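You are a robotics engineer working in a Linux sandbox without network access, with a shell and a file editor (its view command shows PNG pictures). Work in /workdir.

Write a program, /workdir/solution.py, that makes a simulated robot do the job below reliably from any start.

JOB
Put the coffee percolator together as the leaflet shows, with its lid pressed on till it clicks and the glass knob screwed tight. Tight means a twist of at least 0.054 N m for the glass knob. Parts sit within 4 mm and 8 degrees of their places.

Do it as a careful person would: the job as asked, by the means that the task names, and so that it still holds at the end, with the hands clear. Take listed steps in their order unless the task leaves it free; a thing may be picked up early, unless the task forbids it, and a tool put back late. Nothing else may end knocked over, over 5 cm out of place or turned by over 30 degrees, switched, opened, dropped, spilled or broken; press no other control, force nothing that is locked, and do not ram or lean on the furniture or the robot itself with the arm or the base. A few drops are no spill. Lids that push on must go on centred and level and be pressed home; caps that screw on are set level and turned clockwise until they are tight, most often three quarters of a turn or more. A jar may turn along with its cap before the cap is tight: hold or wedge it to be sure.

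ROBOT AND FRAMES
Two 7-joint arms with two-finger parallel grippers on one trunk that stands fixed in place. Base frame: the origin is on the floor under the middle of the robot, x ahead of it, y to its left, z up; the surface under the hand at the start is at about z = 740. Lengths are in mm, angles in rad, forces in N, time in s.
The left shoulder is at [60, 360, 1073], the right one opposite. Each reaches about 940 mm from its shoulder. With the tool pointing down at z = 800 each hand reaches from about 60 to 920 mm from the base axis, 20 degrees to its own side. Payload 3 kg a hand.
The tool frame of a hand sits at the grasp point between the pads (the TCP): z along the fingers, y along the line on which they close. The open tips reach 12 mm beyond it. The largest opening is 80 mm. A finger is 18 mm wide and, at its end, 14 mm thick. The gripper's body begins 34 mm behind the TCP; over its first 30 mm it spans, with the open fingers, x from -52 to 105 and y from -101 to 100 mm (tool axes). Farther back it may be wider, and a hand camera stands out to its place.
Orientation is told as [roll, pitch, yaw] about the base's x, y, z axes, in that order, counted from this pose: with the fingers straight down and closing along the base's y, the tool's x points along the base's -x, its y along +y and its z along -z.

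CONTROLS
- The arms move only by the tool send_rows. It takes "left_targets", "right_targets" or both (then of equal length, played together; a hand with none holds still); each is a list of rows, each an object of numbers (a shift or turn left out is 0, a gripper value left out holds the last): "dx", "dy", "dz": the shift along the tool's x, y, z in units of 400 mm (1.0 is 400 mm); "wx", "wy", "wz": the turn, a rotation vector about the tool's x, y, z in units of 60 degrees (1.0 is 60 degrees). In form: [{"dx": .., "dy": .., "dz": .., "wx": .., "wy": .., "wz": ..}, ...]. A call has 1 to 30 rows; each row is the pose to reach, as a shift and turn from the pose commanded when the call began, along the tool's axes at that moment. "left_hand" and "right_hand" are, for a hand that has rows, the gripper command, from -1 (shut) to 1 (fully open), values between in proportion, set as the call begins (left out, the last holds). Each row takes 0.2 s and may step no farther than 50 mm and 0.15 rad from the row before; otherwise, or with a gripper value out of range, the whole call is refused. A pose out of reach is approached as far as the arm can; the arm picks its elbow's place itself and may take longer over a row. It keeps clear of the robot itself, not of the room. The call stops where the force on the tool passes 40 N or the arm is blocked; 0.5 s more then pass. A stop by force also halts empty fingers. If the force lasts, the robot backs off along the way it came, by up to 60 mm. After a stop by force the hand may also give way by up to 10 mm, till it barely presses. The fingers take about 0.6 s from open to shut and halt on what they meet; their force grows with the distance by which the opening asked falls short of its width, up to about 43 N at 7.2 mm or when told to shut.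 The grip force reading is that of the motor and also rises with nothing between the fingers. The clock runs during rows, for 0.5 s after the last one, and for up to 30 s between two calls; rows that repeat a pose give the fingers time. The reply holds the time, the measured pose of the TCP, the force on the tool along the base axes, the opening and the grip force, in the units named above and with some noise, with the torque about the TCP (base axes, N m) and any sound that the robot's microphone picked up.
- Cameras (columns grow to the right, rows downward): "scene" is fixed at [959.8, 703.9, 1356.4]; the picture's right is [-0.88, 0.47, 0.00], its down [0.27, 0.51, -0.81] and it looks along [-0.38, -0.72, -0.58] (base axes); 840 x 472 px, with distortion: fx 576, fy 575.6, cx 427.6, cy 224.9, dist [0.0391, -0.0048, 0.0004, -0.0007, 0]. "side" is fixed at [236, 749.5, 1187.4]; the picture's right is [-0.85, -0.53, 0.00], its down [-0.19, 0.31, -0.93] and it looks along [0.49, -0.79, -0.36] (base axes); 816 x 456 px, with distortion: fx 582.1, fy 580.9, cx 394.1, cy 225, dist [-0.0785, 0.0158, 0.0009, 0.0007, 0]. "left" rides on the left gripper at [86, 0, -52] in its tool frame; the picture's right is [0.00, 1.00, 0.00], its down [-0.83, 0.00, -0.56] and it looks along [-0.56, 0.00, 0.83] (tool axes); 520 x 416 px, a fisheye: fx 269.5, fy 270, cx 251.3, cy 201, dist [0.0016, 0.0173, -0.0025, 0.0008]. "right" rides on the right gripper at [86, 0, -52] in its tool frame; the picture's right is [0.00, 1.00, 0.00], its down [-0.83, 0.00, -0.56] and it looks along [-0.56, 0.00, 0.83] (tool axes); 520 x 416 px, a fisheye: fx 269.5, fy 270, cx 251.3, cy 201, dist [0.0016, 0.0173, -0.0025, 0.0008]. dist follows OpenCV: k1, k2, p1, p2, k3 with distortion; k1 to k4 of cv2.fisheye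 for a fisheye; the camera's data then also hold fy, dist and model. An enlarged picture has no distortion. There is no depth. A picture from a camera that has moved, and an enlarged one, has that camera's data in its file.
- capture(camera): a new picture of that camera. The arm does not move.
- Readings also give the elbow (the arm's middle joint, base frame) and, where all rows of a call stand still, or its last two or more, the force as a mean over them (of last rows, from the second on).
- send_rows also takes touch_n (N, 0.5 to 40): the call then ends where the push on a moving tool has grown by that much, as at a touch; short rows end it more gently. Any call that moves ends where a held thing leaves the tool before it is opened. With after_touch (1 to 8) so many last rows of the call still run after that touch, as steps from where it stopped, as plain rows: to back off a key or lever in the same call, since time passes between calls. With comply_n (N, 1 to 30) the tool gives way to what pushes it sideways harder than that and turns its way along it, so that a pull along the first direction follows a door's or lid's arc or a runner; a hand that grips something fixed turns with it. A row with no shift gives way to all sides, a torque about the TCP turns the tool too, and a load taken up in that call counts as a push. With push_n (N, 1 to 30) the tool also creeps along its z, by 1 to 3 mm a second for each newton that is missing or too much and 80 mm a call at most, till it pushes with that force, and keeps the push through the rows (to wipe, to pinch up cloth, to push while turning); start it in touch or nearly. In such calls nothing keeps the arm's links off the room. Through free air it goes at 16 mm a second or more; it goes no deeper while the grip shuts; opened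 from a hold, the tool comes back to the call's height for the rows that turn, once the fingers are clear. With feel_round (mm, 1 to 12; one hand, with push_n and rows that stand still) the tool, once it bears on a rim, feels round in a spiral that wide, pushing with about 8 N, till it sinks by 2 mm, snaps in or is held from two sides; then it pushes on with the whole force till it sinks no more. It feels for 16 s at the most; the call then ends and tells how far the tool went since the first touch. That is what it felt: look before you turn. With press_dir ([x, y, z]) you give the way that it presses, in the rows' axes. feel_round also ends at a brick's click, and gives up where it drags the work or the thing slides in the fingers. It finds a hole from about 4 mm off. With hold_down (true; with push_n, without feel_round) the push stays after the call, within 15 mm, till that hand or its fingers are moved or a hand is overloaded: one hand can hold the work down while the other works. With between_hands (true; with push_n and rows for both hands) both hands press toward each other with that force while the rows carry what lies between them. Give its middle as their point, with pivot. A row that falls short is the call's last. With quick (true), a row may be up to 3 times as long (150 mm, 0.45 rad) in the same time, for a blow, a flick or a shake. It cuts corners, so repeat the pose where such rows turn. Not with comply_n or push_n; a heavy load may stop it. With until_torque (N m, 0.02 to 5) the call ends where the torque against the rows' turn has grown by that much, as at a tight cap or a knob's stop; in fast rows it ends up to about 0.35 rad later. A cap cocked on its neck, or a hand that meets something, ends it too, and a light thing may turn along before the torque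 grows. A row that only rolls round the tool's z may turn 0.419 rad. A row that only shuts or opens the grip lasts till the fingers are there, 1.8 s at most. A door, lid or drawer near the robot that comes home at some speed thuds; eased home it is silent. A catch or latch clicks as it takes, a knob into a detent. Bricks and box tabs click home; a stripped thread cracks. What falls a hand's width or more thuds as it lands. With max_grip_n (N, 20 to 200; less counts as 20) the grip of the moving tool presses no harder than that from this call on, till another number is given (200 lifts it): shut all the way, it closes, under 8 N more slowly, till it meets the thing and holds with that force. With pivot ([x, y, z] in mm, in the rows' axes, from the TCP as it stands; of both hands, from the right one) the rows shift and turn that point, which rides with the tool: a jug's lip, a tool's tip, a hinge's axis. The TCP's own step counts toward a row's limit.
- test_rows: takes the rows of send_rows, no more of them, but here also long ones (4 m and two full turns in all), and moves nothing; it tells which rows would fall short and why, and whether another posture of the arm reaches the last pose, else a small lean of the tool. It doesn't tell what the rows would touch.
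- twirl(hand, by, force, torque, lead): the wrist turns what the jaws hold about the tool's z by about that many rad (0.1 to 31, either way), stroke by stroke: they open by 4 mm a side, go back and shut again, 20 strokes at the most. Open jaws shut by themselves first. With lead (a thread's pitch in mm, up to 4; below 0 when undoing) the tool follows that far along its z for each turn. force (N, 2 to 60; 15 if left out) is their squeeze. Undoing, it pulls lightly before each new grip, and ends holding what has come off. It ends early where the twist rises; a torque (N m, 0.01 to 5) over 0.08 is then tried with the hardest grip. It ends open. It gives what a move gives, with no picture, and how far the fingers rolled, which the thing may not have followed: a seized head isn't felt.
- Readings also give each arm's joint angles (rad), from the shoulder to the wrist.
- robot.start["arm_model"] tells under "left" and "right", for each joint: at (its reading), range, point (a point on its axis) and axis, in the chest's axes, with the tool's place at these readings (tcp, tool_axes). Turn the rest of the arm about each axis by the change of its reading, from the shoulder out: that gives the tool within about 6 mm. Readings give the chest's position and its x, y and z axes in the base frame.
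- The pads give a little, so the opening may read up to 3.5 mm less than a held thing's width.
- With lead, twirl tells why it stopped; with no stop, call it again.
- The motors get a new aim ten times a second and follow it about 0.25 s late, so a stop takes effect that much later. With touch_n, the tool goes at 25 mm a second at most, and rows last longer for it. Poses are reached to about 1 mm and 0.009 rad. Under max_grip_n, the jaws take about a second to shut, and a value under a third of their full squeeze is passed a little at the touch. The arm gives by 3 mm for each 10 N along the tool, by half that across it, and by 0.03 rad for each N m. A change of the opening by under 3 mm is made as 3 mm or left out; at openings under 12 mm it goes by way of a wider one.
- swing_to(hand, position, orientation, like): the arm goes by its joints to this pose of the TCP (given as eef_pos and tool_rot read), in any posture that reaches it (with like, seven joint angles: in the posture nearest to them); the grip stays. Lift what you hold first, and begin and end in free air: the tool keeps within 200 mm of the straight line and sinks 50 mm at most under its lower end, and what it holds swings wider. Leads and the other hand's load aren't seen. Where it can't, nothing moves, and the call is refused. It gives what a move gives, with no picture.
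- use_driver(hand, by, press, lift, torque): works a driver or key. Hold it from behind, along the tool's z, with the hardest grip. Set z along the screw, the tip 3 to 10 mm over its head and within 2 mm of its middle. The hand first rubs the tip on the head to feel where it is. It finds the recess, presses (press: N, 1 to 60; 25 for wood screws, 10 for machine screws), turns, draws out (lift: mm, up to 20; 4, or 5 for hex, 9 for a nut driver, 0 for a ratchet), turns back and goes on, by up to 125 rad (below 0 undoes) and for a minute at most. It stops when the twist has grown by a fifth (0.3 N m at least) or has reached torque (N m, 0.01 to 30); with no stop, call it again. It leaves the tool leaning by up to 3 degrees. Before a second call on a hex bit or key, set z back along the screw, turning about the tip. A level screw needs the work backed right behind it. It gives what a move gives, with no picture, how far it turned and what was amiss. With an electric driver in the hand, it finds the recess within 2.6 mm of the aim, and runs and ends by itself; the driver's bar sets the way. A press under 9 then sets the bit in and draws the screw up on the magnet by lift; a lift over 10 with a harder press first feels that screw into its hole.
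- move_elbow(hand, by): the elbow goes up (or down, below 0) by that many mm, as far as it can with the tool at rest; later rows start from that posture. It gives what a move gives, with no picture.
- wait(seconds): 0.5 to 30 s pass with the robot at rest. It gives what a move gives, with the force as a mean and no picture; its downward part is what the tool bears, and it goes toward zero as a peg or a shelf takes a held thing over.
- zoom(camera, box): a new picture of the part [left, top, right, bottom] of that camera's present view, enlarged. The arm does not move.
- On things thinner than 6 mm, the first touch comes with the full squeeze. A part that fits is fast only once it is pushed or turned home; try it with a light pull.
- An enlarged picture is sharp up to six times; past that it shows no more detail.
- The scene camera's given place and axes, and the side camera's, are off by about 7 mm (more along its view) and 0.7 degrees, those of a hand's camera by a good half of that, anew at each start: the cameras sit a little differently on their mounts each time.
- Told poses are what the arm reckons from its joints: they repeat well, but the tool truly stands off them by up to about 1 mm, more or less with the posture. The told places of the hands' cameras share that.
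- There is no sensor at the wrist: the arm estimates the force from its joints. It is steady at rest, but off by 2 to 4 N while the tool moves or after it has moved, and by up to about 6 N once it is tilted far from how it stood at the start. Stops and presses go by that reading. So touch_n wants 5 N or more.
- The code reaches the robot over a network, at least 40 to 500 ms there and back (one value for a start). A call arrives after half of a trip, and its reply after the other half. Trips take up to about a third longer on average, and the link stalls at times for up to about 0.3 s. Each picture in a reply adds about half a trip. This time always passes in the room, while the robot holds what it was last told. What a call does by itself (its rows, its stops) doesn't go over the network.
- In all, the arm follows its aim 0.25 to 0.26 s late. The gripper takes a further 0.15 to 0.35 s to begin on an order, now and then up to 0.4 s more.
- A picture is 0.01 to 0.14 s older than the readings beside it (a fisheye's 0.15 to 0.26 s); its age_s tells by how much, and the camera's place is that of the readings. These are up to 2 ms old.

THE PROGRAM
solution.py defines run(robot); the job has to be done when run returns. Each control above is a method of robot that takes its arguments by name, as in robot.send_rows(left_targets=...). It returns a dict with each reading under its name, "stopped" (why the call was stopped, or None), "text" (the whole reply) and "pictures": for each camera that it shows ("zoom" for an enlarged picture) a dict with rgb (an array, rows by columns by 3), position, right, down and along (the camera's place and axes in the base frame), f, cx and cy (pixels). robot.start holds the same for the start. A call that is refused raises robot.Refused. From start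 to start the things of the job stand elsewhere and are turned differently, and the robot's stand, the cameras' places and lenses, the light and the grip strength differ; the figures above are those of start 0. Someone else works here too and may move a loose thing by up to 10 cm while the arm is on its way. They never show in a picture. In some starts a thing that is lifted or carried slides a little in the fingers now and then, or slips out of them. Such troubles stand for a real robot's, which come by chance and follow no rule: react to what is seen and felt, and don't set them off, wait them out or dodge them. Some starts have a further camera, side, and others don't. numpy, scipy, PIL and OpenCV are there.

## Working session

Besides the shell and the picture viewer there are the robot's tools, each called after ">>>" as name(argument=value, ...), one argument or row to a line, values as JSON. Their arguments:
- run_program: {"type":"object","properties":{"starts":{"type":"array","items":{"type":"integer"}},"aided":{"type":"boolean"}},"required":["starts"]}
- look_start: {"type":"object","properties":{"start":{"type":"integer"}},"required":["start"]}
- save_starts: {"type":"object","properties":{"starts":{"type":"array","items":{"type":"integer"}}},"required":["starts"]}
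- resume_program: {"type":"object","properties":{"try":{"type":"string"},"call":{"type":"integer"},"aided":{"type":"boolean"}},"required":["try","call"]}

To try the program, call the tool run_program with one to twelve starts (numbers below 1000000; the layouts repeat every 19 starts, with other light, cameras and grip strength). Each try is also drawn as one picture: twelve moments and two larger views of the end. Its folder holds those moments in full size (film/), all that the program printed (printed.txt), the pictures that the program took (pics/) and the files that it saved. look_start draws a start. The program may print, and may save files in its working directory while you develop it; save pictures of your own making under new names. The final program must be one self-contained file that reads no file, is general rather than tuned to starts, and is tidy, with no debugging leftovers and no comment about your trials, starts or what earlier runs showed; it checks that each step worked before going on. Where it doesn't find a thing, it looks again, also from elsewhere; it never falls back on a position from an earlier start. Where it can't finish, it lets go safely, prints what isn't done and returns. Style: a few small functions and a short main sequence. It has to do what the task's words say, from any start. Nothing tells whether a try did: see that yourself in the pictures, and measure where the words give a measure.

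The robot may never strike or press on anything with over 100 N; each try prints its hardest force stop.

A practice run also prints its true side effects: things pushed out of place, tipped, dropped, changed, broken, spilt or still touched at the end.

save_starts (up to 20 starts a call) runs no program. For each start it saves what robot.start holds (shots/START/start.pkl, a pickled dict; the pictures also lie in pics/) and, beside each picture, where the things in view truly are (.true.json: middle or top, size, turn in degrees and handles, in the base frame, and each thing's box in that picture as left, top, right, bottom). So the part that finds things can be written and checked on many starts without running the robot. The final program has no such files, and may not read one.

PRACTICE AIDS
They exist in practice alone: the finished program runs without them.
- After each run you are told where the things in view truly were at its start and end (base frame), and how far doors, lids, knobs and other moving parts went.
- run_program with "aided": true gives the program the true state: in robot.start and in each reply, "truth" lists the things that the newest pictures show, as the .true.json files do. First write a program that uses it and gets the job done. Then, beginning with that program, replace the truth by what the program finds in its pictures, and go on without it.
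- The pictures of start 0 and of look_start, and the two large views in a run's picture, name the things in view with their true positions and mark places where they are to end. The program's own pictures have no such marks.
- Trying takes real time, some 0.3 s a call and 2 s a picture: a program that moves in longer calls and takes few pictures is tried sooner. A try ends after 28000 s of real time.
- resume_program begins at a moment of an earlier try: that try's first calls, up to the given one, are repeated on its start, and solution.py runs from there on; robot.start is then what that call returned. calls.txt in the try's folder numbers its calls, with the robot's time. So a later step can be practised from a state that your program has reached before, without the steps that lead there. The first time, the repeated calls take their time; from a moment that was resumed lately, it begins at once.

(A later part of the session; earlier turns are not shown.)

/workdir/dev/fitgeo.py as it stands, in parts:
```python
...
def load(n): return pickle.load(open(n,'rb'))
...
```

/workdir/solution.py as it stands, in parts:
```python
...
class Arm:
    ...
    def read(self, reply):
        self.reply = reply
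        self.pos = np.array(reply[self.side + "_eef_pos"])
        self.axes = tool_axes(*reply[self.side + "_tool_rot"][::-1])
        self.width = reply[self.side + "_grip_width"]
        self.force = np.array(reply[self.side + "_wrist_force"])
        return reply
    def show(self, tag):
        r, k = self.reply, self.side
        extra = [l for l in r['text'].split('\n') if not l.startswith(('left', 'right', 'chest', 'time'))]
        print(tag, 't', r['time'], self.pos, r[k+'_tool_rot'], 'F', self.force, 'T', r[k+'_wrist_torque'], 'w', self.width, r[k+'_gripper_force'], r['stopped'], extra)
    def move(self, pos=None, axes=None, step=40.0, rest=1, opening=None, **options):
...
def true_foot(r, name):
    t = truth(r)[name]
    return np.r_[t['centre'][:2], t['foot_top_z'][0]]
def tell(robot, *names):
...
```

View /workdir/dev/a.png

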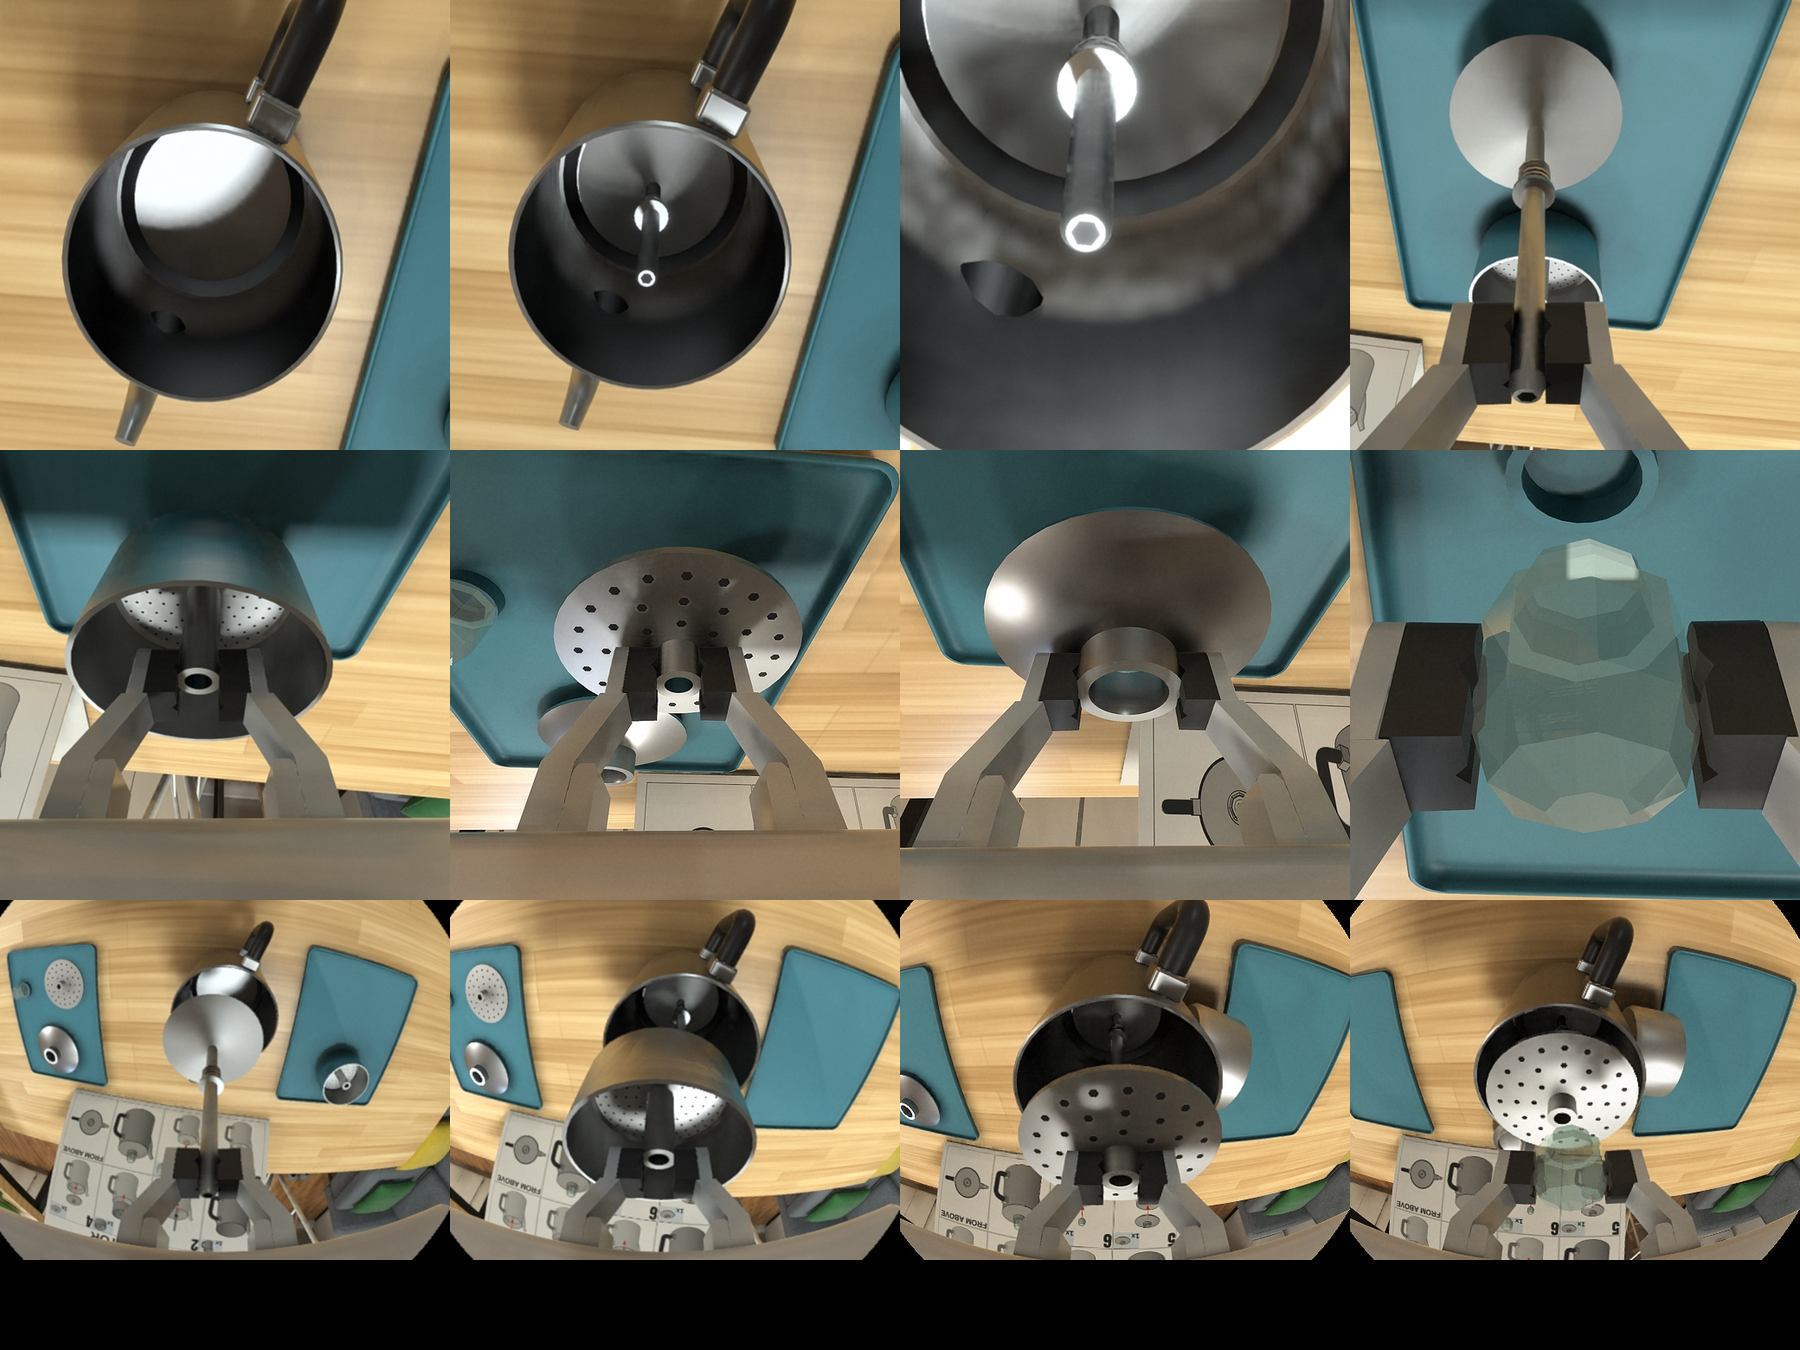

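```bash
cd /workdir; cat > dev/vis.py <<'EOF'
from collections import namedtuple

import cv2
import numpy as np
from scipy.optimize import least_squares
from scipy.spatial.transform import Rotation

UP = np.array([0.0, 0.0, 1.0])
TABLE = 740.0
DOWN = np.diag([-1.0, 1.0, -1.0])
CAMERA_AT = np.array([86.0, 0.0, -52.0])
CAMERA_AXES = np.array([[0, 1, 0], [-0.826, 0, -0.5635], [-0.5635, 0, 0.826]]).T

Part = namedtuple("Part", "name height rings")
Pose = namedtuple("Pose", "foot axis")
POT = Part("pot", 135, [(50, 135, 0), (52.1, 135, 0)])
STEM = Part("stem", 133, [(43, 1.5, 0), (8, 67, 0), (3, 133, -1)])
BASKET = Part("basket", 46, [(44, 46, -1), (42.1, 46, 0), (7.7, 46, 0), (4.65, 46, 1)])
PLATE = Part("plate", 15, [(43.8, 3, 0), (4.55, 15, 1)])
LID = Part("lid", 32, [(51.8, 10, 0), (17, 32, 0), (12.35, 32, 1)])


def unit(v):
    return v / (np.linalg.norm(v, axis=-1, keepdims=True) + 1e-12)


def tool_axes(yaw=0.0, pitch=0.0, roll=0.0):
    return Rotation.from_euler("xyz", [roll, pitch, yaw]).as_matrix() @ DOWN


def circle(axis, count):
    """Unit vectors all round an axis, or round each of many."""
    first = unit(np.cross([0.01, 1.0, 0.0], axis))[..., None, :]
    second = np.cross(np.asarray(axis)[..., None, :], first)
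    turn = np.linspace(0, 2 * np.pi, count, endpoint=False)[:, None]
    return first * np.cos(turn) + second * np.sin(turn)


class View:
    """A picture with the corrected place of its camera."""

    def __init__(self, picture, mount=np.zeros(6)):
        self.picture = picture
        told = np.column_stack([picture[k] for k in ("right", "down", "along")])
        self.origin = picture["position"] + told @ mount[:3]
        self.axes = told @ Rotation.from_rotvec(mount[3:] / 100).as_matrix()
        self.centre = np.array([picture["cx"], picture["cy"]])
        self.focal = np.array([picture["f"], picture.get("fy", picture["f"])])

    def pixels(self, points):
        q = (points - self.origin) @ self.axes
        if self.picture.get("model") != "fisheye":
            return q[..., :2] / np.maximum(q[..., 2:], 1) * self.focal + self.centre
        off = np.hypot(q[..., :1], q[..., 1:2]) + 1e-9
        angle = np.arctan2(off, q[..., 2:])
        angle = angle * np.polyval([*self.picture["dist"][3::-1], 1], angle ** 2)
        return q[..., :2] / off * angle * self.focal + self.centre

    def rays(self, pixels):
        return np.c_[(pixels - self.centre) / self.focal, np.ones(len(pixels))] @ self.axes.T

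    def scale(self, point):
        """Pixels to a millimetre."""
        return self.focal[0] / np.linalg.norm(point - self.origin)

    def smooth(self, blur):
        return cv2.GaussianBlur(self.picture["rgb"].astype(np.float32), (0, 0), blur)

    def grain(self, blur):
        """Edge directions as complex numbers of doubled angle, about 1 long on any clear edge."""
        image = self.smooth(blur)
        grain = ((cv2.Sobel(image, -1, 1, 0) + 1j * cv2.Sobel(image, -1, 0, 1)) ** 2).sum(2) * (blur / 8) ** 2
        return np.pad(grain / (np.abs(grain) + 60), 1)


def agreement(view, grain, rings, feet, axes):
    """For many poses at once: how well the picture's edges follow the rings (1 at best)."""
    total = 0
    for radius, height, _ in rings:
        uv = view.pixels((feet + height * axes)[:, None] + radius * circle(axes, 12 + int(radius / 2)))
        along = (np.roll(uv, 1, 1) - np.roll(uv, -1, 1)) @ [1, 1j]
        u, v = np.clip(uv + 1.5, 0, np.array(grain.shape[::-1]) - 1).astype(int).transpose(2, 0, 1)
        total = total - radius ** 0.5 * (grain[v, u] * along.conj() ** 2 / (np.abs(along) ** 2 + 1e-9)).real.mean(1)
    return total / sum(ring[0] ** 0.5 for ring in rings)


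def grid(middle, spans, step):
    """Points in a box about the middle."""
    ticks = [np.arange(-(span // step), span // step + 1) * step for span in spans]
    return middle + np.stack(np.meshgrid(*ticks), -1).reshape(-1, 3)


def peaks(points, scores, count, apart=25):
    """Indices of the best scores that lie apart."""
    scores, found = scores.copy(), []
    for _ in range(count):
        found.append(scores.argmax())
        scores[np.linalg.norm(points - points[found[-1]], axis=1) < apart] = -np.inf
    return found
EOF
cat > dev/t_wide.py <<'EOF'
import sys,pickle,json,glob,time
sys.path.insert(0,'dev')
from vis import *
np.set_printoptions(precision=2,suppress=True,linewidth=170)
for i in range(19):
    s=pickle.load(open(f'shots/{i}/start.pkl','rb'))
    T={}
    for f in glob.glob(f'shots/{i}/pics/*.true.json'):
        for t in json.load(open(f))['things']: T[t['name'].split()[-1]]=np.array(t['centre'])
    out=[]
    t0=time.time()
    for cam,parts in (('left',(STEM,BASKET,POT)),('right',(PLATE,LID,POT))):
        v=View(s['pictures'][cam]); g=v.grain(1.2)
        for p in parts:
            feet=grid(np.array([650,200 if cam=='left' else -150,742.]),(250,350,0),3)
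            sc=agreement(v,g,p.rings,feet,UP[None])
            ks=peaks(feet,sc,4); d=[np.linalg.norm(feet[k,:2]-T[p.name][:2]) for k in ks]
            r=[j for j in range(4) if d[j]<25]
            out.append(f"{p.name[:3]} "+(f"#{r[0]} {sc[ks[r[0]]]:.2f}/{sc[ks[1 if r[0]==0 else 0]]:.2f}" if r else f"-- ----/{sc[ks[0]]:.2f}"))
    print(i,' | '.join(out),round(time.time()-t0,1))
EOF
python3 dev/t_wide.py
```

```text
0 ste #0 0.59/0.51 | bas #1 0.62/0.80 | pot #0 0.80/0.57 | pla #0 0.91/0.43 | lid #0 0.75/0.36 | pot #0 0.51/0.45 1.8
1 ste #0 0.57/0.44 | bas #0 0.70/0.36 | pot #0 0.54/0.41 | pla #0 0.95/0.60 | lid #0 0.83/0.41 | pot -- ----/0.48 1.5
2 ste #0 0.60/0.54 | bas #0 0.62/0.45 | pot #0 0.58/0.57 | pla #0 0.96/0.55 | lid #0 0.79/0.35 | pot #0 0.62/0.52 1.6
3 ste #0 0.61/0.53 | bas #0 0.75/0.72 | pot #0 0.80/0.55 | pla #0 0.94/0.52 | lid #0 0.83/0.36 | pot #0 0.81/0.56 1.6
4 ste #1 0.51/0.55 | bas #1 0.63/0.70 | pot #0 0.71/0.56 | pla #0 0.96/0.50 | lid #0 0.81/0.37 | pot #0 0.80/0.50 1.6
5 ste #0 0.53/0.49 | bas #1 0.63/0.64 | pot #0 0.71/0.51 | pla #0 0.94/0.44 | lid #0 0.82/0.32 | pot #0 0.80/0.49 1.6
6 ste #0 0.55/0.54 | bas #0 0.65/0.61 | pot #1 0.47/0.59 | pla #0 0.95/0.58 | lid #0 0.74/0.36 | pot #2 0.43/0.52 1.6
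7 ste #1 0.52/0.54 | bas #1 0.70/0.79 | pot #2 0.52/0.63 | pla #0 0.96/0.51 | lid #0 0.77/0.44 | pot #0 0.88/0.52 1.6
8 ste #0 0.53/0.44 | bas #0 0.77/0.46 | pot #0 0.68/0.48 | pla #0 0.96/0.49 | lid #0 0.83/0.34 | pot #0 0.76/0.49 1.6
9 ste #0 0.58/0.43 | bas #0 0.72/0.41 | pot #0 0.67/0.39 | pla #0 0.94/0.46 | lid #0 0.84/0.33 | pot #0 0.62/0.46 1.5
10 ste #0 0.61/0.46 | bas #0 0.61/0.56 | pot #0 0.85/0.55 | pla #0 0.96/0.54 | lid #0 0.79/0.38 | pot #0 0.83/0.48 1.6
11 ste #0 0.55/0.44 | bas #0 0.65/0.50 | pot #1 0.52/0.61 | pla #0 0.94/0.45 | lid #0 0.75/0.32 | pot #0 0.71/0.45 1.6
12 ste #1 0.58/0.60 | bas #1 0.71/0.71 | pot #1 0.52/0.61 | pla #0 0.95/0.55 | lid #0 0.77/0.30 | pot #0 0.87/0.55 1.6
13 ste #0 0.59/0.40 | bas #0 0.70/0.62 | pot #0 0.72/0.57 | pla #0 0.90/0.48 | lid #0 0.84/0.33 | pot #0 0.67/0.49 1.5
14 ste #0 0.53/0.47 | bas #0 0.69/0.43 | pot #0 0.61/0.47 | pla #0 0.95/0.51 | lid #0 0.80/0.34 | pot #0 0.63/0.52 1.6
15 ste #0 0.57/0.44 | bas #0 0.73/0.49 | pot #0 0.70/0.45 | pla #0 0.94/0.49 | lid #0 0.84/0.30 | pot #0 0.73/0.50 1.6
16 ste #0 0.60/0.42 | bas #0 0.82/0.75 | pot #1 0.47/0.56 | pla #0 0.88/0.48 | lid #0 0.78/0.32 | pot #0 0.84/0.51 1.6
17 ste #0 0.59/0.50 | bas #0 0.69/0.38 | pot #0 0.50/0.39 | pla #0 0.93/0.57 | lid #0 0.73/0.37 | pot #0 0.76/0.55 1.6
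18 ste #0 0.52/0.43 | bas #0 0.64/0.45 | pot #0 0.52/0.45 | pla #0 0.92/0.49 | lid #0 0.79/0.41 | pot #0 0.91/0.49 1.6
```

```bash
cd /workdir; cat > dev/vis2.py <<'EOF'


def polish(view, rings, pose, shift, lean, pivot=0.0):
    """Search about a pose, coarse to fine: within shift (mm, by axis) and lean (rad) about a height."""
    random = np.random.default_rng(0)
    spread = np.r_[shift, lean, lean]
    best = np.zeros((1, 5))

    def poses(x):
        axes = unit(pose.axis + x[:, 3:] @ circle(pose.axis, 4)[:2])
        return pose.foot + x[:, :3] + pivot * (pose.axis - axes), axes

    for share, blur in ((1, 1.6), (0.25, 0.9), (0.08, 0.5), (0.03, 0.3)):
        tries = best[random.integers(len(best), size=4000)] + random.uniform(-1, 1, (4000, 5)) * spread * share
        tries = np.clip(np.r_[best, tries], -spread, spread)
        scores = agreement(view, view.grain(max(1, blur * view.scale(pose.foot))), rings, *poses(tries))
        best = tries[np.argsort(-scores)[:12]]
    return Pose(*(x[0] for x in poses(best)))


def edge_pixels(view, ring, pose, width):
    """Where the picture shows the ring's edge, at up to 90 places round it."""
    radius, height, sign = ring
    across = np.arange(-2 * width - 0.3, 2 * width + 0.3, 0.05)
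    points = pose.foot + height * pose.axis + circle(pose.axis, 90)[:, None] * (radius + across)[:, None]
    profile = cv2.remap(view.smooth(1.0), view.pixels(points).astype(np.float32), None, cv2.INTER_CUBIC)
    step = profile[:, 8:] - profile[:, :-8]
    strength = sign * step.mean(2) if sign else np.abs(step).mean(2)
    crest = (strength > 4) & (strength >= np.roll(strength, 1, 1)) & (strength >= np.roll(strength, -1, 1))
    crest[:, [0, -1]] = False
    weight = crest * strength * np.exp(-(across[4:-4] / width) ** 2 / 2)
    return view.pixels(points[np.arange(90), weight.argmax(1) + 4][crest.any(1)])


def misses(view, ring, pixels, pose):
    """How far these pixels lie outside the ring, in its plane."""
    rays, middle = view.rays(pixels), pose.foot + ring[1] * pose.axis
    hits = view.origin + rays * ((middle - view.origin) @ pose.axis / (rays @ pose.axis))[:, None]
    return np.linalg.norm(hits - middle, axis=1) - ring[0]


def fit(view, rings, guess, shift, lean, pivot=0.0):
    """The pose that lays the rings on the picture's edges, and the share of each ring that is seen there."""
    near = polish(view, rings, guess, shift, lean, pivot)
    free = np.r_[shift, lean * 50, lean * 50] + 1e-3

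    def pose(x):
        return Pose(near.foot + x[:3], unit(near.axis + x[3:] / 50 @ circle(near.axis, 4)[:2]))

    def errors(x):
        return [misses(view, ring, pixels, pose(x)) for ring, pixels in zip(rings, edges)]

    x = np.zeros(5)
    for width in (0.8, 0.5, 0.5):
        edges = [edge_pixels(view, ring, pose(x), width) for ring in rings]
        x = least_squares(lambda x: np.concatenate(errors(x) + [x / free]), x, loss="cauchy", f_scale=0.25).x
    return pose(x), np.array([np.sum(np.abs(e) < 0.3) / 90 for e in errors(x)])
EOF
cat > dev/arm.py <<'EOF'


class Arm:
    """One arm with its hand camera."""

    def __init__(self, robot, side):
        self.robot, self.side, self.mount = robot, side, np.zeros(6)
        self.shoulder = np.add(robot.start["chest position"], robot.start["arm_model"][side]["point"][0])
        self.outward = np.sign(self.shoulder[1])
        self.read(robot.start)
        self.aim = self.pos, self.axes

    def read(self, reply):
        self.pos = np.array(reply[self.side + "_eef_pos"])
        self.axes = tool_axes(*reply[self.side + "_tool_rot"][::-1])
        self.width = reply[self.side + "_grip_width"]
        self.force = np.array(reply[self.side + "_wrist_force"])
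        self.reply = reply
        return reply

    def overreach(self, pos, axes=DOWN):
        """By how much the wrist would be too far from the shoulder."""
        wrist = (pos - 207 * axes[:, 2] - self.shoulder) @ axes
        return np.hypot(np.hypot(*wrist[:2]) - 88, wrist[2]) - 708

    def move(self, pos=None, axes=None, step=35.0, rest=1, opening=None, **options):
        """A straight move in rows of step mm, and rest rows standing still."""
        start, frame = self.aim
        pos, axes = start if pos is None else np.array(pos, float), frame if axes is None else axes
        shift, turn = (pos - start) @ frame, Rotation.from_matrix(frame.T @ axes).as_rotvec()
        count = int(np.clip(np.ceil(max(np.linalg.norm(shift) / step, np.linalg.norm(turn) / 0.13)), 1, 30 - rest))
        whole = np.r_[shift / 400, turn / np.radians(60)]
        options[self.side + "_targets"] = [
            dict(zip(("dx", "dy", "dz", "wx", "wy", "wz"), (whole * min(1, i / count)).tolist()))
            for i in range(1, count + rest + 1)]
        if opening is not None:
            options[self.side + "_hand"] = opening / 40 - 1
        reply = self.read(self.robot.send_rows(**options))
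        strayed = Rotation.from_matrix(self.axes.T @ axes).magnitude() > 0.025
        if reply["stopped"] or strayed or np.linalg.norm(self.pos - pos) > 3:
            pos = self.pos
        self.aim = pos, self.axes if strayed else axes
        return reply

    def steer(self, offset, target):
        """Bring a point that rides with the tool over the target, by the measured pose."""
        for _ in range(4):
            miss = (target - self.pos - self.axes @ offset) * [1, 1, 0]
            if np.linalg.norm(miss) < 0.4:
                break
            self.move(self.aim[0] + miss)

    def zoom(self, point, size):
        """An enlarged view of what lies within size mm of a point."""
        lens = self.robot.start["pictures"][self.side]
        q = (point - self.pos - self.axes @ CAMERA_AT) @ self.axes @ CAMERA_AXES
        middle = unit(q[:2]) * np.arccos(unit(q)[2]) * lens["f"] + [lens["cx"], lens["cy"]]
        half = max(44, lens["f"] * np.arctan(size / np.linalg.norm(q)))
        limit = np.array(lens["rgb"].shape[1::-1]) - 1
        middle = np.clip(middle, half, limit - half)
        box = np.r_[middle - half, middle + half].astype(int).tolist()
        return View(self.robot.zoom(camera=self.side, box=box)["pictures"]["zoom"], self.mount)

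    def face(self, point, distance, axes=DOWN, aside=(0, -0.25)):
        """Put the camera that far from a point, as well as the arm reaches at a safe height."""
        pos = point - distance * axes @ CAMERA_AXES @ unit(np.r_[aside, 1.0]) - axes @ CAMERA_AT
        pos[2] = max(pos[2], TABLE + 200)
        while self.overreach(pos, axes) > -10:
            pos[:2] += 5 * unit(self.shoulder[:2] - pos[:2])
        self.move(pos, axes, rest=2)
EOF
cat > dev/dbg.py <<'EOF'


np.set_printoptions(precision=2, suppress=True, linewidth=160)
def show(self, tag):
    r, k = self.reply, self.side
    extra = [l[:150] for l in r['text'].split('\n') if not l.startswith(('left', 'right', 'chest', 'time', 'stopped'))]
    print(tag, 't', r['time'], self.pos, r[k+'_tool_rot'], 'F', self.force, 'Tz', r[k+'_wrist_torque'][2], 'w', self.width, (r['stopped'] or '')[:90], extra or '')
Arm.show = show
def truth(r):
    t = r['truth']['things'] if isinstance(r['truth'], dict) else r['truth']
    return {x['name'].split()[-1]: x for x in t}
def true_foot(r, name):
    t = truth(r)[name]
    return np.r_[t['centre'][:2], t['foot_top_z'][0]]
def tell(robot, *names):
    T = truth(robot.capture(camera='scene'))
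    print('TRUTH', *[f"{n} {T[n]['centre'][:2]} z{T[n]['foot_top_z']} t{T[n]['tilt']} y{T[n]['yaw']};".replace('.0','') for n in names if n in T])
EOF
cat dev/vis.py dev/vis2.py dev/arm.py dev/dbg.py > solution.py; cat >> solution.py <<'EOF'
def calibrate(arm, part, foot):
    shots = []
    for yaw, pitch, roll, dist, aside in ((0, 0, 0, 260, (0, -0.2)), (0.9, 0, 0.35, 250, (0.25, -0.2)), (0.5, 0.15, -0.3, 310, (-0.3, 0)), (-0.9, 0, -0.35, 250, (-0.25, -0.2)), (-0.5, -0.1, 0.3, 310, (0.3, -0.3))):
        top = foot + part.rings[0][1] * UP
        arm.face(top, dist, tool_axes(yaw, pitch, roll), aside)
        view = arm.zoom(top, 72)
        pose, share = fit(view, part.rings, Pose(foot, UP), (15, 15, 15), 0.02)
        print('cal', part.name, pose.foot, pose.axis, share, arm.reply['stopped'])
        shots.append((view.picture, [edge_pixels(view, ring, pose, 0.5) for ring in part.rings]))
    def errors(x):
        return np.concatenate([misses(View(p, x[:6]), ring, e, Pose(x[6:], UP)) for p, edges in shots for ring, e in zip(part.rings, edges)] + [x[:6] * 0.02])
    x = least_squares(errors, np.r_[np.zeros(6), foot], loss="soft_l1", f_scale=0.3).x
    arm.mount = x[:6]
    print('mount', arm.mount, 'foot', x[6:], 'truth', foot, 'res', np.median(np.abs(errors(x))))
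    return x[6:]

def run(robot):
    L, R = Arm(robot, 'left'), Arm(robot, 'right')
    F = {n: true_foot(robot.start, n) for n in ('pot','stem','basket','plate','lid','knob')}
    calibrate(R, PLATE, F['plate'])
    R.move([420,-430,1050], DOWN)
    calibrate(L, BASKET, F['basket'])
    KNOB = Part('knob', 34, None)
    potg = F['pot']
    for arm, part, grip, op in ((L, STEM, 121, 30), (L, BASKET, 43, 35), (R, PLATE, 16.5, 35), (R, LID, 34, 55), (R, KNOB, 25, 50)):
        print('-----', part.name)
        foot = F[part.name]
        if part.rings:
            arm.face(foot + part.height / 2 * UP, 250)
            view = arm.zoom(foot + part.height / 2 * UP, 75)
            pose, share = fit(view, part.rings, Pose(foot, UP), (10, 10, 4), 0.02)
            print('locate', pose.foot, pose.axis, share, 'truth', foot)
            foot = pose.foot
        arm.move(np.r_[foot[:2], 940], DOWN, opening=op)
        arm.move(foot + (grip + 30) * UP)
        arm.steer(np.zeros(3), foot)
        arm.move(np.r_[arm.aim[0][:2], foot[2] + grip], step=8, touch_n=8); arm.show('down')
        arm.move(opening=0, rest=5); arm.show('shut')
        held = Pose((foot - arm.pos) @ arm.axes, UP @ arm.axes)
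        arm.move(arm.aim[0] + 30 * UP, step=10)
        arm.move(np.r_[arm.aim[0][:2], 900 + grip + (15 if part is KNOB else 0)], step=25)
        arm.move(np.r_[potg[0], potg[1] + 100 * arm.outward, arm.aim[0][2]], step=25, rest=2)
        view = arm.zoom(potg + 135 * UP, 72)
        if part is KNOB:
            pot, share = fit(view, LID.rings, Pose(potg + 127 * UP, UP), (8, 8, 8), 0.02)
        else:
            pot, share = fit(view, POT.rings, Pose(np.r_[potg[:2], 740], UP), (20, 20, 1), 0.005)
        print('pot', pot.foot, pot.axis, share)
        target = potg = np.r_[pot.foot[:2], 740]
        if part in (BASKET, PLATE):
            tip, share = fit(view, STEM.rings[2:], Pose(pot.foot + 4 * UP, UP), (4, 4, 0), 0)
            print('tip', tip.foot, share)
            target = tip.foot
        arm.move(np.r_[target[:2], arm.aim[0][2]], step=25, rest=2)
        view = arm.zoom(arm.pos + arm.axes @ held.foot + (part.height * 0.5) * UP, 80 if part.rings else 30)
        if part.rings:
            pose, share = fit(view, part.rings, Pose(arm.pos + arm.axes @ held.foot, arm.axes @ held.axis), (4, 4, 4), 0.1, grip)
            seen = Pose((pose.foot - arm.pos) @ arm.axes, pose.axis @ arm.axes)
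            print('held', held.foot, held.axis, 'seen', seen.foot, seen.axis, share)
            held = seen
        arm.move(arm.aim[0] - 15 * UP)
        arm.steer(held.foot, target); arm.show('over')
        tell(robot, 'pot', part.name)
        arm.move(arm.aim[0] - 170 * UP * (1 if part is STEM else 0.6), step=6, touch_n=8); arm.show('touch')
        print('foot at', arm.pos + arm.axes @ held.foot - potg)
        robot.capture(camera=arm.side)
        tell(robot, 'pot', part.name)
        if part is LID:
            for n in (10, 20, 28):
                arm.move(rest=8, push_n=n); arm.show('push')
                tell(robot, 'pot', part.name)
        if part is KNOB:
            for k in range(2):
                arm.read(robot.twirl(hand=arm.side, by=12, force=20, torque=0.08, lead=2)); arm.show('twirl')
                tell(robot, 'pot', 'lid', part.name)
            arm.aim = arm.pos, arm.axes
        arm.move(opening=op - 5, rest=5); arm.show('open')
        arm.move(np.r_[arm.aim[0][:2], 960], step=15)
        tell(robot, 'stem', 'basket', 'plate', 'lid', 'knob')
        arm.face(potg + 135 * UP, 200); arm.zoom(potg + 135 * UP, 72)
        if part is BASKET: arm.move([420, 430, 1050])
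    R.move([420,-430,1050], DOWN)
EOF
```

```text
(no output)
```

>>> run_program(
  starts=[0],
  aided=true,
)

```text
start 0: the program ran to its end; ended at 327 s after 164 calls; force stops 0; side effects: none; picture: runs/006_start0/film.png
truly, at the start (base frame, mm): percolator pot middle [632.0, 116.0, 807.0], turned 159.0 degrees; pump stem middle [636.0, 326.0, 810.0], turned -91.0 degrees; coffee basket middle [760.0, 324.0, 767.0], turned -91.0 degrees; spreader plate middle [630.0, -162.0, 751.0], turned -95.0 degrees; percolator lid middle [756.0, -207.0, 760.0], turned -95.0 degrees; glass knob middle [630.0, -259.0, 761.0], turned -95.0 degrees; lid tray middle [695.0, -202.0, 745.0], turned -95.0 degrees; percolator leaflet middle [968.0, 3.0, 873.0], turned -95.0 degrees; pump tray middle [698.0, 325.0, 745.0], turned -91.0 degrees
truly, at the end (base frame, mm): percolator pot middle [648.0, 111.0, 807.0], turned 165.0 degrees; pump stem middle [654.0, 109.0, 810.0], turned -89.0 degrees; coffee basket middle [654.0, 109.0, 829.0], turned -92.0 degrees; spreader plate middle [654.0, 109.0, 859.0], turned -113.0 degrees; percolator lid middle [655.0, 109.0, 884.0], turned 11.0 degrees; glass knob middle [655.0, 109.0, 910.0], turned -27.0 degrees; pump tray middle [698.0, 325.0, 745.0], turned -91.0 degrees
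ht hand): the force on the tool changed by as much as was asked; the  
foot at [  0.97  -0.09 133.29]
TRUTH pot [641, 114] z[740, 875] t0 y-174; lid [651, 111] z[874, 907] t1 y-89;
push t 166.6 [652.6 111.5 907.5] [-0.003, -0.005, 0.0] F [-0.1 -0.7  9.5] Tz 0.02 w 30.9  
TRUTH pot [641, 114] z[740, 875] t0 y-174; lid [651, 111] z[874, 907] t1 y-90;
push t 169.2 [652.8 111.9 906.8] [-0.007, -0.011, -0.004] F [-2.2 -0.9 20.1] Tz -0.08 w 30.9  
TRUTH pot [642, 114] z[740, 875] t0 y-174; lid [651, 112] z[873, 908] t1 y-90;
push t 171.9 [653.2 112.3 906.6] [-0.012, -0.016, -0.003] F [-3.6 -1.8 26.7] Tz -0.07 w 30.9  
TRUTH pot [642, 114] z[740, 875] t0 y-174; lid [652, 112] z[872, 908] t2 y-90;
open t 175.3 [653.3 111.9 906.6] [-0.012, -0.016, -0.003] F [ 1.7  0.3 -0.5] Tz 0.03 w 49.8  
TRUTH stem [649, 115] z[744, 877] t0 y-69; basket [649, 116] z[806, 852] t0 y-71; plate [649, 116] z[852, 867] t0 y-93; lid [651, 111] z[863, 911] t7 y-90; knob [630, -259] z[744, 778] t0 y-95;
----- knob
down t 188.7 [ 630.  -258.5  767.9] [0.004, -0.002, 0.005] F [ 1.7  0.6 -0.9] Tz 0.0 w 49.8  
shut t 190.9 [ 630.1 -258.5  768. ] [0.004, -0.002, 0.005] F [ 1.5  0.6 -1.1] Tz -0.01 w 28.7  
pot [652.23 109.78 869.71] [-0.06  0.1   0.99] [0.68 0.93 0.78]
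over t 202.8 [652.5 110.1 928.6] [0.003, -0.005, 0.003] F [ 1.6 -0.4  6. ] Tz -0.23 w 28.7  
TRUTH pot [642, 114] z[740, 875] t0 y-174; knob [652, 110] z[904, 939] t1 y-96;
touch t 204.1 [652.9 110.2 928.6] [0.003, -0.002, 0.004] F [1.3 0.3 0.2] Tz -0.25 w 28.7 stopped in row 2 (right hand): the force on the tool changed by as much as was asked; the  
foot at [  0.56  -0.1  164.6 ]
TRUTH pot [642, 114] z[740, 875] t0 y-174; knob [653, 110] z[904, 939] t1 y-96;
twirl t 260.2 [655.1 109.  928. ] [-0.002, -0.003, 0.56] F [ 1.   0.7 -0.2] Tz -0.23 w 44.7  ['fingers rolled: 12.008', 'strokes: 5']
TRUTH pot [648, 111] z[740, 875] t0 y165; lid [655, 109] z[868, 900] t0 y-135; knob [655, 109] z[894, 928] t0 y-60;
twirl t 316.3 [655.6 109.6 927. ] [-0.014, -0.007, 1.131] F [-0.2  0.6  0.1] Tz -0.02 w 44.7  ['fingers rolled: 12.008', 'strokes: 6']
TRUTH pot [648, 111] z[740, 875] t0 y165; lid [655, 109] z[868, 900] t0 y11; knob [655, 109] z[893, 927] t0 y-27;
open t 318.3 [655.6 109.6 927. ] [-0.014, -0.007, 1.131] F [0.  0.5 0. ] Tz -0.02 w 44.7  
TRUTH stem [654, 109] z[744, 877] t0 y-89; basket [654, 109] z[806, 852] t0 y-92; plate [654, 109] z[852, 867] t0 y-113; lid [655, 109] z[868, 900] t0 y11; knob [655, 109] z[893, 927] t0 y-27;
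```

```bash
cd /workdir; head -c 6500 runs/006_start0/printed.txt | cut -c1-220
```

```text
cal plate [ 627.55 -162.27  751.54] [-0.    0.01  1.  ] [1. 1.] None
cal plate [ 630.91 -166.53  750.4 ] [-0.01  0.    1.  ] [1. 1.] None
cal plate [ 626.88 -160.95  752.46] [-0.01  0.    1.  ] [1. 1.] None
cal plate [ 630.66 -157.61  751.19] [0.   0.01 1.  ] [1. 1.] None
cal plate [ 626.68 -162.5   750.28] [-0.    0.01  1.  ] [1. 1.] None
mount [-0.91 -1.97  8.93  0.02  0.37 -0.17] foot [ 630.76 -162.32  742.94] truth [ 630. -162.  744.] res 0.16012188442266329
cal basket [764.02 319.87 739.82] [0. 0. 1.] [1.   0.82 0.56 1.  ] None
cal basket [765.4  324.89 739.12] [0.   0.01 1.  ] [1.   0.84 0.92 1.  ] None
cal basket [768.13 319.13 740.59] [0. 0. 1.] [1.  0.9 1.  1. ] None
cal basket [758.95 318.16 742.  ] [ 0. -0.  1.] [1.   0.94 1.   1.  ] None
cal basket [762.77 321.87 738.82] [ 0. -0.  1.] [1.   0.81 1.   1.  ] None
mount [ 4.97 -0.52 -6.26 -1.08 -0.32  1.03] foot [762.68 324.17 747.46] truth [760. 324. 744.] res 0.14869027587114436
----- stem
locate [638.54 327.03 746.41] [-0. -0.  1.] [0.96 0.21 0.98] truth [636. 326. 744.]
down t 39.3 [639.2 327.1 867.7] [0.0, 0.002, -0.002] F [0.6 0.1 1.5] Tz 0.18 w 30.2  
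shut t 41.5 [639.2 327.2 867.6] [0.0, 0.002, -0.002] F [0.6 0.2 1.5] Tz 0.18 w 8.0  
pot [641.   110.19 740.71] [-0.01  0.    1.  ] [0.99 0.76]
held [  0.41  -0.17 121.2 ] [ 0.  0. -1.] seen [  2.05   0.5  117.82] [-0.01 -0.01 -1.  ] [0.9  0.1  0.22]
over t 54.5 [ 644.2  109.8 1005.7] [0.0, 0.002, -0.002] F [0.1 0.6 0.4] Tz -0.04 w 8.0  
TRUTH pot [632, 116] z[740, 875] t0 y159; stem [641, 110] z[882, 1015] t0 y-91;
touch t 61.2 [643.8 110.9 867.7] [0.002, 0.004, -0.002] F [-0.6  0.6  0.6] Tz -0.01 w 8.0 stopped in row 25 (left hand): the force on the tool changed by as much as was asked; the  
foot at [0.29 1.45 9.89]
TRUTH pot [632, 116] z[740, 875] t0 y159; stem [641, 111] z[744, 878] t0 y-92;
open t 63.6 [644.4 109.4 867.7] [0.002, 0.004, -0.002] F [-0.8  0.8  0.4] Tz 0.01 w 25.1  
TRUTH stem [641, 111] z[744, 877] t0 y-92; basket [760, 324] z[744, 790] t0 y-91; plate [630, -162] z[744, 759] t0 y-95; lid [756, -207] z[744, 776] t0 y-95; knob [630, -259] z[744, 778] t0 y-95;
----- basket
locate [762.22 324.48 746.46] [-0.01  0.    1.  ] [1.   0.91 0.58 1.  ] truth [760. 324. 744.]
down t 79.4 [761.9 325.3 789. ] [0.002, 0.004, -0.002] F [0.2 0.8 2.2] Tz -0.11 w 35.0  
shut t 81.7 [762.1 325.2 789.5] [0.002, 0.002, -0.002] F [0.6 0.6 2.3] Tz -0.11 w 13.4  
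pot [640.71 106.01 741.22] [-0.    0.02  1.  ] [0.53 0.57]
tip [643.07 105.93 745.22] [0.63]
held [-0.21 -0.8  43.04] [ 0.  0. -1.] seen [ 1.03  0.26 39.28] [ 0.01  0.   -1.  ] [0.22 0.79 0.77 1.  ]
over t 92.1 [643.6 105.6 927.7] [-0.002, -0.004, -0.002] F [0.1 1.4 0.2] Tz -0.01 w 13.4  
TRUTH pot [632, 116] z[740, 875] t0 y159; basket [642, 105] z[882, 929] t0 y-91;
touch t 93.7 [643.5 105.6 922.5] [0.0, -0.004, -0.002] F [-0.2  1.4  1.8] Tz 0.06 w 13.4 stopped in row 3 (left hand): the force on the tool changed by as much as was asked; the c 
foot at [  1.92  -0.14 143.22]
TRUTH pot [632, 116] z[740, 875] t0 y159; basket [642, 106] z[877, 923] t0 y-91;
open t 96.2 [643.6 105.5 922.5] [0.0, -0.004, -0.002] F [-0.2  1.3  1.4] Tz 0.06 w 30.4  
TRUTH stem [641, 111] z[744, 877] t0 y-92; basket [642, 104] z[875, 925] t3 y-91; plate [630, -162] z[744, 759] t0 y-95; lid [756, -207] z[744, 776] t0 y-95; knob [630, -259] z[744, 778] t0 y-95;
----- plate
locate [ 630.86 -162.23  742.9 ] [-0.  0.  1.] [1. 1.] truth [ 630. -162.  744.]
down t 114.3 [ 630.6 -162.3  759.7] [0.004, -0.002, 0.002] F [1.7 0.6 0.5] Tz -0.13 w 34.7  
shut t 116.5 [ 630.6 -162.3  759.7] [0.002, -0.002, 0.002] F [1.8 0.4 0.4] Tz -0.14 w 14.1  
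pot [645.56 114.15 737.55] [-0.03  0.    1.  ] [0.36 0.38]
tip [648.18 115.18 741.55] [0.]
held [-0.23  0.04 16.8 ] [-0.  0. -1.] seen [ 0.54  0.06 17.21] [ 0.  0. -1.] [0.76 1.  ]
over t 127.1 [648.9 114.9 902.3] [0.004, -0.002, 0.002] F [-0.3 -0.6  0.8] Tz -0.09 w 14.1  
TRUTH pot [641, 114] z[740, 875] t0 y-174; plate [648, 115] z[886, 902] t0 y-93;
touch t 129.8 [649.4 115.7 867.6] [0.002, -0.002, 0.002] F [ 2.7 -1.1  1.4] Tz -0.01 w 14.1 stopped in row 8 (right hand): the force on the tool changed by as much as was asked; the  
foot at [  3.33   1.64 110.39]
TRUTH pot [641, 114] z[740, 875] t0 y-174; plate [649, 116] z[852, 867] t0 y-93;
open t 132.3 [649.4 115.7 867.6] [0.004, -0.002, 0.002] F [ 2.6 -1.2  0.6] Tz -0.02 w 30.2  
TRUTH stem [648, 115] z[744, 877] t0 y-69; basket [649, 116] z[806, 852] t0 y-71; plate [648, 115] z[852, 867] t0 y-93; lid [756, -207] z[744, 776] t0 y-95; knob [630, -259] z[744, 778] t0 y-95;
----- lid
locate [ 757.76 -208.29  742.51] [-0.    0.01  1.  ] [1.   0.87 1.  ] truth [ 756. -207.  744.]
down t 148.6 [ 757.6 -207.9  776.1] [0.002, -0.002, 0.002] F [-0.3  0.4 -1.4] Tz 0.04 w 55.2  
shut t 151.2 [ 757.5 -208.   776.7] [0.002, -0.002, 0.002] F [-1.1 -0.1  2.4] Tz -0.13 w 30.9  
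pot [650.52 111.14 738.21] [0.   0.02 1.  ] [0.63 0.51]
held [-0.19 -0.36 34.19] [-0.  0. -1.] seen [ 1.28 -0.04 34.21] [-0.    0.01 -1.  ] [0.66 0.61 0.76]
over t 162.1 [652.1 111.2 918.9] [0.002, -0.002, 0.002] F [ 0.6  0.6 -0.5] Tz -0.18 w 30.9  
TRUTH pot [641, 114] z[740, 875] t0 y-174; lid [651, 111] z[886, 918] t0 y-89;
touch t 163.9 [652.6 111.2 907.5] [-0.003, -0.005, 0.0] F [2.  0.5 0.1] Tz 0.03 w 30.9 stopped in row 4 (right hand): the force on the tool changed by as much as was asked; the  
foot at [  0.97  -0.09 133.29]
TRUTH pot [641, 114] z[740, 875] t0 y-174; lid [651, 111] z[874, 907] t1 y-89;
push t 166.6 [652.6 111.5 907.5] [-0.003, -0.005, 0.0] F [-0.1 -0.7  9.5] Tz 0.02 w 30.9  
TRUTH pot [641, 114] z[740, 875] t0 y-174; lid [651, 111] z[874, 907] t1 y-90;
push t 169.2 [652.8 111.9 906.8] [-0.007, -0.011, -0.004] F [-2.2 -0.9 20.1] Tz -0.08 w 30.9  
TRUTH pot [642, 114] z[740, 875] t0 y-174; lid [651, 112] z[873, 908] t1 y-90;
push t 171.9 [653.2 112.3 906.6] [-0.012, -0.016, -0.003] F [-3.6 -1.8 26.7] Tz -0.07 w 30.9  
TRUTH pot [642, 114] z[740, 875] t0 y-174; lid [652, 112] z[872, 908] t2 y-90;
open t 175.3 [653.3 111.9 906.6] [-0.012, -0.016, -0.003] F [ 1.7  0.3 -0.5] Tz 0.03 w 49.8  
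TRUTH stem [649, 115] z[744, 877] t0 y-69; basket [649, 116] z[806, 852] t0 y-71; plate [649, 116] z[852, 867] t0 y-93; lid [651, 111] z[863, 911] t7 y-90; knob [630, -259] z[744, 778] t0 y-95;
----- knob
down t 188.7 [ 630.  -258.5  767.9] [0.004, -0.002, 0.005] F [ 1.7  0.6 -0.9] Tz 0.0 w 49.8  
shut t 190.9 [ 630.1 -258.5  768. ] [0.004, -0.002, 0.005] F [ 1.5  0.6 -1.1] Tz -0.01 w 28.
```

```bash
cd /workdir; cat > dev/tools.py <<'EOF'
import json, glob, os, cv2, numpy as np
def pic(path):
    path=path.replace('.png','').replace('.json','')
    p=json.load(open(path+'.json')); p={k:(np.array(v) if isinstance(v,list) else v) for k,v in p.items()}
    p['rgb']=cv2.imread(path+'.png')[...,::-1].copy(); return p
def draw(S, view, rings, pose, img=None, col=(255,0,0), n=40, k=1):
    img=view.picture['rgb'].copy() if img is None else img
    for r,h,_ in rings:
        for u,v in view.pixels(pose.foot+h*pose.axis+r*S.circle(pose.axis,n if r>10 else 10)):
            cv2.circle(img,(int(round(u*16)),int(round(v*16))),k*16,col,-1,cv2.LINE_AA,4)
    return img
def sheet(path, ims, cols, W=None):
    if W: ims=[cv2.resize(i,(W,int(W*i.shape[0]/i.shape[1])),interpolation=cv2.INTER_AREA) for i in ims]
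    h=max(i.shape[0] for i in ims); w=max(i.shape[1] for i in ims)
    M=np.zeros((h*((len(ims)+cols-1)//cols),w*cols,3),np.uint8)
    for k,i in enumerate(ims): M[(k//cols)*h:(k//cols)*h+i.shape[0],(k%cols)*w:(k%cols)*w+i.shape[1]]=i
    cv2.imwrite(path,M[...,::-1])
EOF
cp solution.py dev/s6.py; ls runs/006_start0/pics/*zoom.png | xargs -n1 basename | tr '\n' ' '; python3 - <<'EOF'
import sys; sys.path.insert(0,'dev')
import s6 as S; from tools import *
Z=sorted(glob.glob('runs/006_start0/pics/*zoom.png'))
m=np.array([4.97,-0.52,-6.26,-1.08,-0.32,1.03]); ims=[]
for k in (11,12,15,16):
    v=S.View(pic(Z[k]),m)
    pose,sh=S.fit(v,S.POT.rings,S.Pose(np.array([641,110.2,740.]),S.UP),(20,20,1),0.005); print(Z[k],pose,sh)
    ims.append(draw(S,v,S.POT.rings,pose))
sheet('dev/a.png',ims,2)
EOF
cat dev/vis.py dev/vis2.py dev/arm.py dev/dbg.py > solution.py; cat >> solution.py <<'EOF'
def run(robot):
    import pickle
    L, R = Arm(robot, 'left'), Arm(robot, 'right')
    F = {n: true_foot(robot.start, n) for n in ('pot','stem','basket','plate','lid','knob')}
    rng = np.random.default_rng(1); out = []
    for arm, parts in ((R, (PLATE, LID)), (L, (STEM, BASKET))):
        for i in range(22):
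            part = parts[0]
            yaw = [0, 1.3, -1.3, 0.6, -0.6][(i // 3) % 5] if i < 15 else 0
            d = [260, 480, 330][i % 3]
            aside = (rng.uniform(-.5, .5), rng.uniform(-.45, .1))
            arm.face(F[part.name], d, tool_axes(yaw), aside)
            for part in parts:
                if part is parts[1] and i % 2: continue
                v = arm.zoom(F[part.name] + part.rings[0][1] * UP, 72)
                out.append((arm.side, part.name, F[part.name], arm.pos, arm.axes, v.picture))
        arm.move([420, 430 * arm.outward, 1050], DOWN)
    pickle.dump(out, open('cal.pkl', 'wb'))
EOF
```

```text
002_zoom.png 004_zoom.png 007_zoom.png 009_zoom.png 012_zoom.png 016_zoom.png 018_zoom.png 021_zoom.png 023_zoom.png 026_zoom.png 028_zoom.png 038_zoom.png 041_zoom.png 057_zoom.png 059_zoom.png 074_zoom.png 077_zoom.png 088_zoom.png 092_zoom.png 105_zoom.png 108_zoom.png 119_zoom.png 121_zoom.png 135_zoom.png 138_zoom.png 155_zoom.png 168_zoom.png 170_zoom.png 188_zoom.png runs/006_start0/pics/038_zoom.png Pose(foot=array([640.96, 110.65, 740.93]), axis=array([-0.01, -0.  ,  1.  ])) [0.99 0.8 ]
runs/006_start0/pics/041_zoom.png Pose(foot=array([653.53, 109.16, 740.63]), axis=array([0., 0., 1.])) [0.9  0.13]
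runs/006_start0/pics/074_zoom.png Pose(foot=array([640.39, 106.5 , 741.34]), axis=array([-0.  ,  0.01,  1.  ])) [0.52 0.57]
runs/006_start0/pics/077_zoom.png Pose(foot=array([637.79, 113.83, 742.43]), axis=array([0.02, 0.  , 1.  ])) [0.5  0.51]
```

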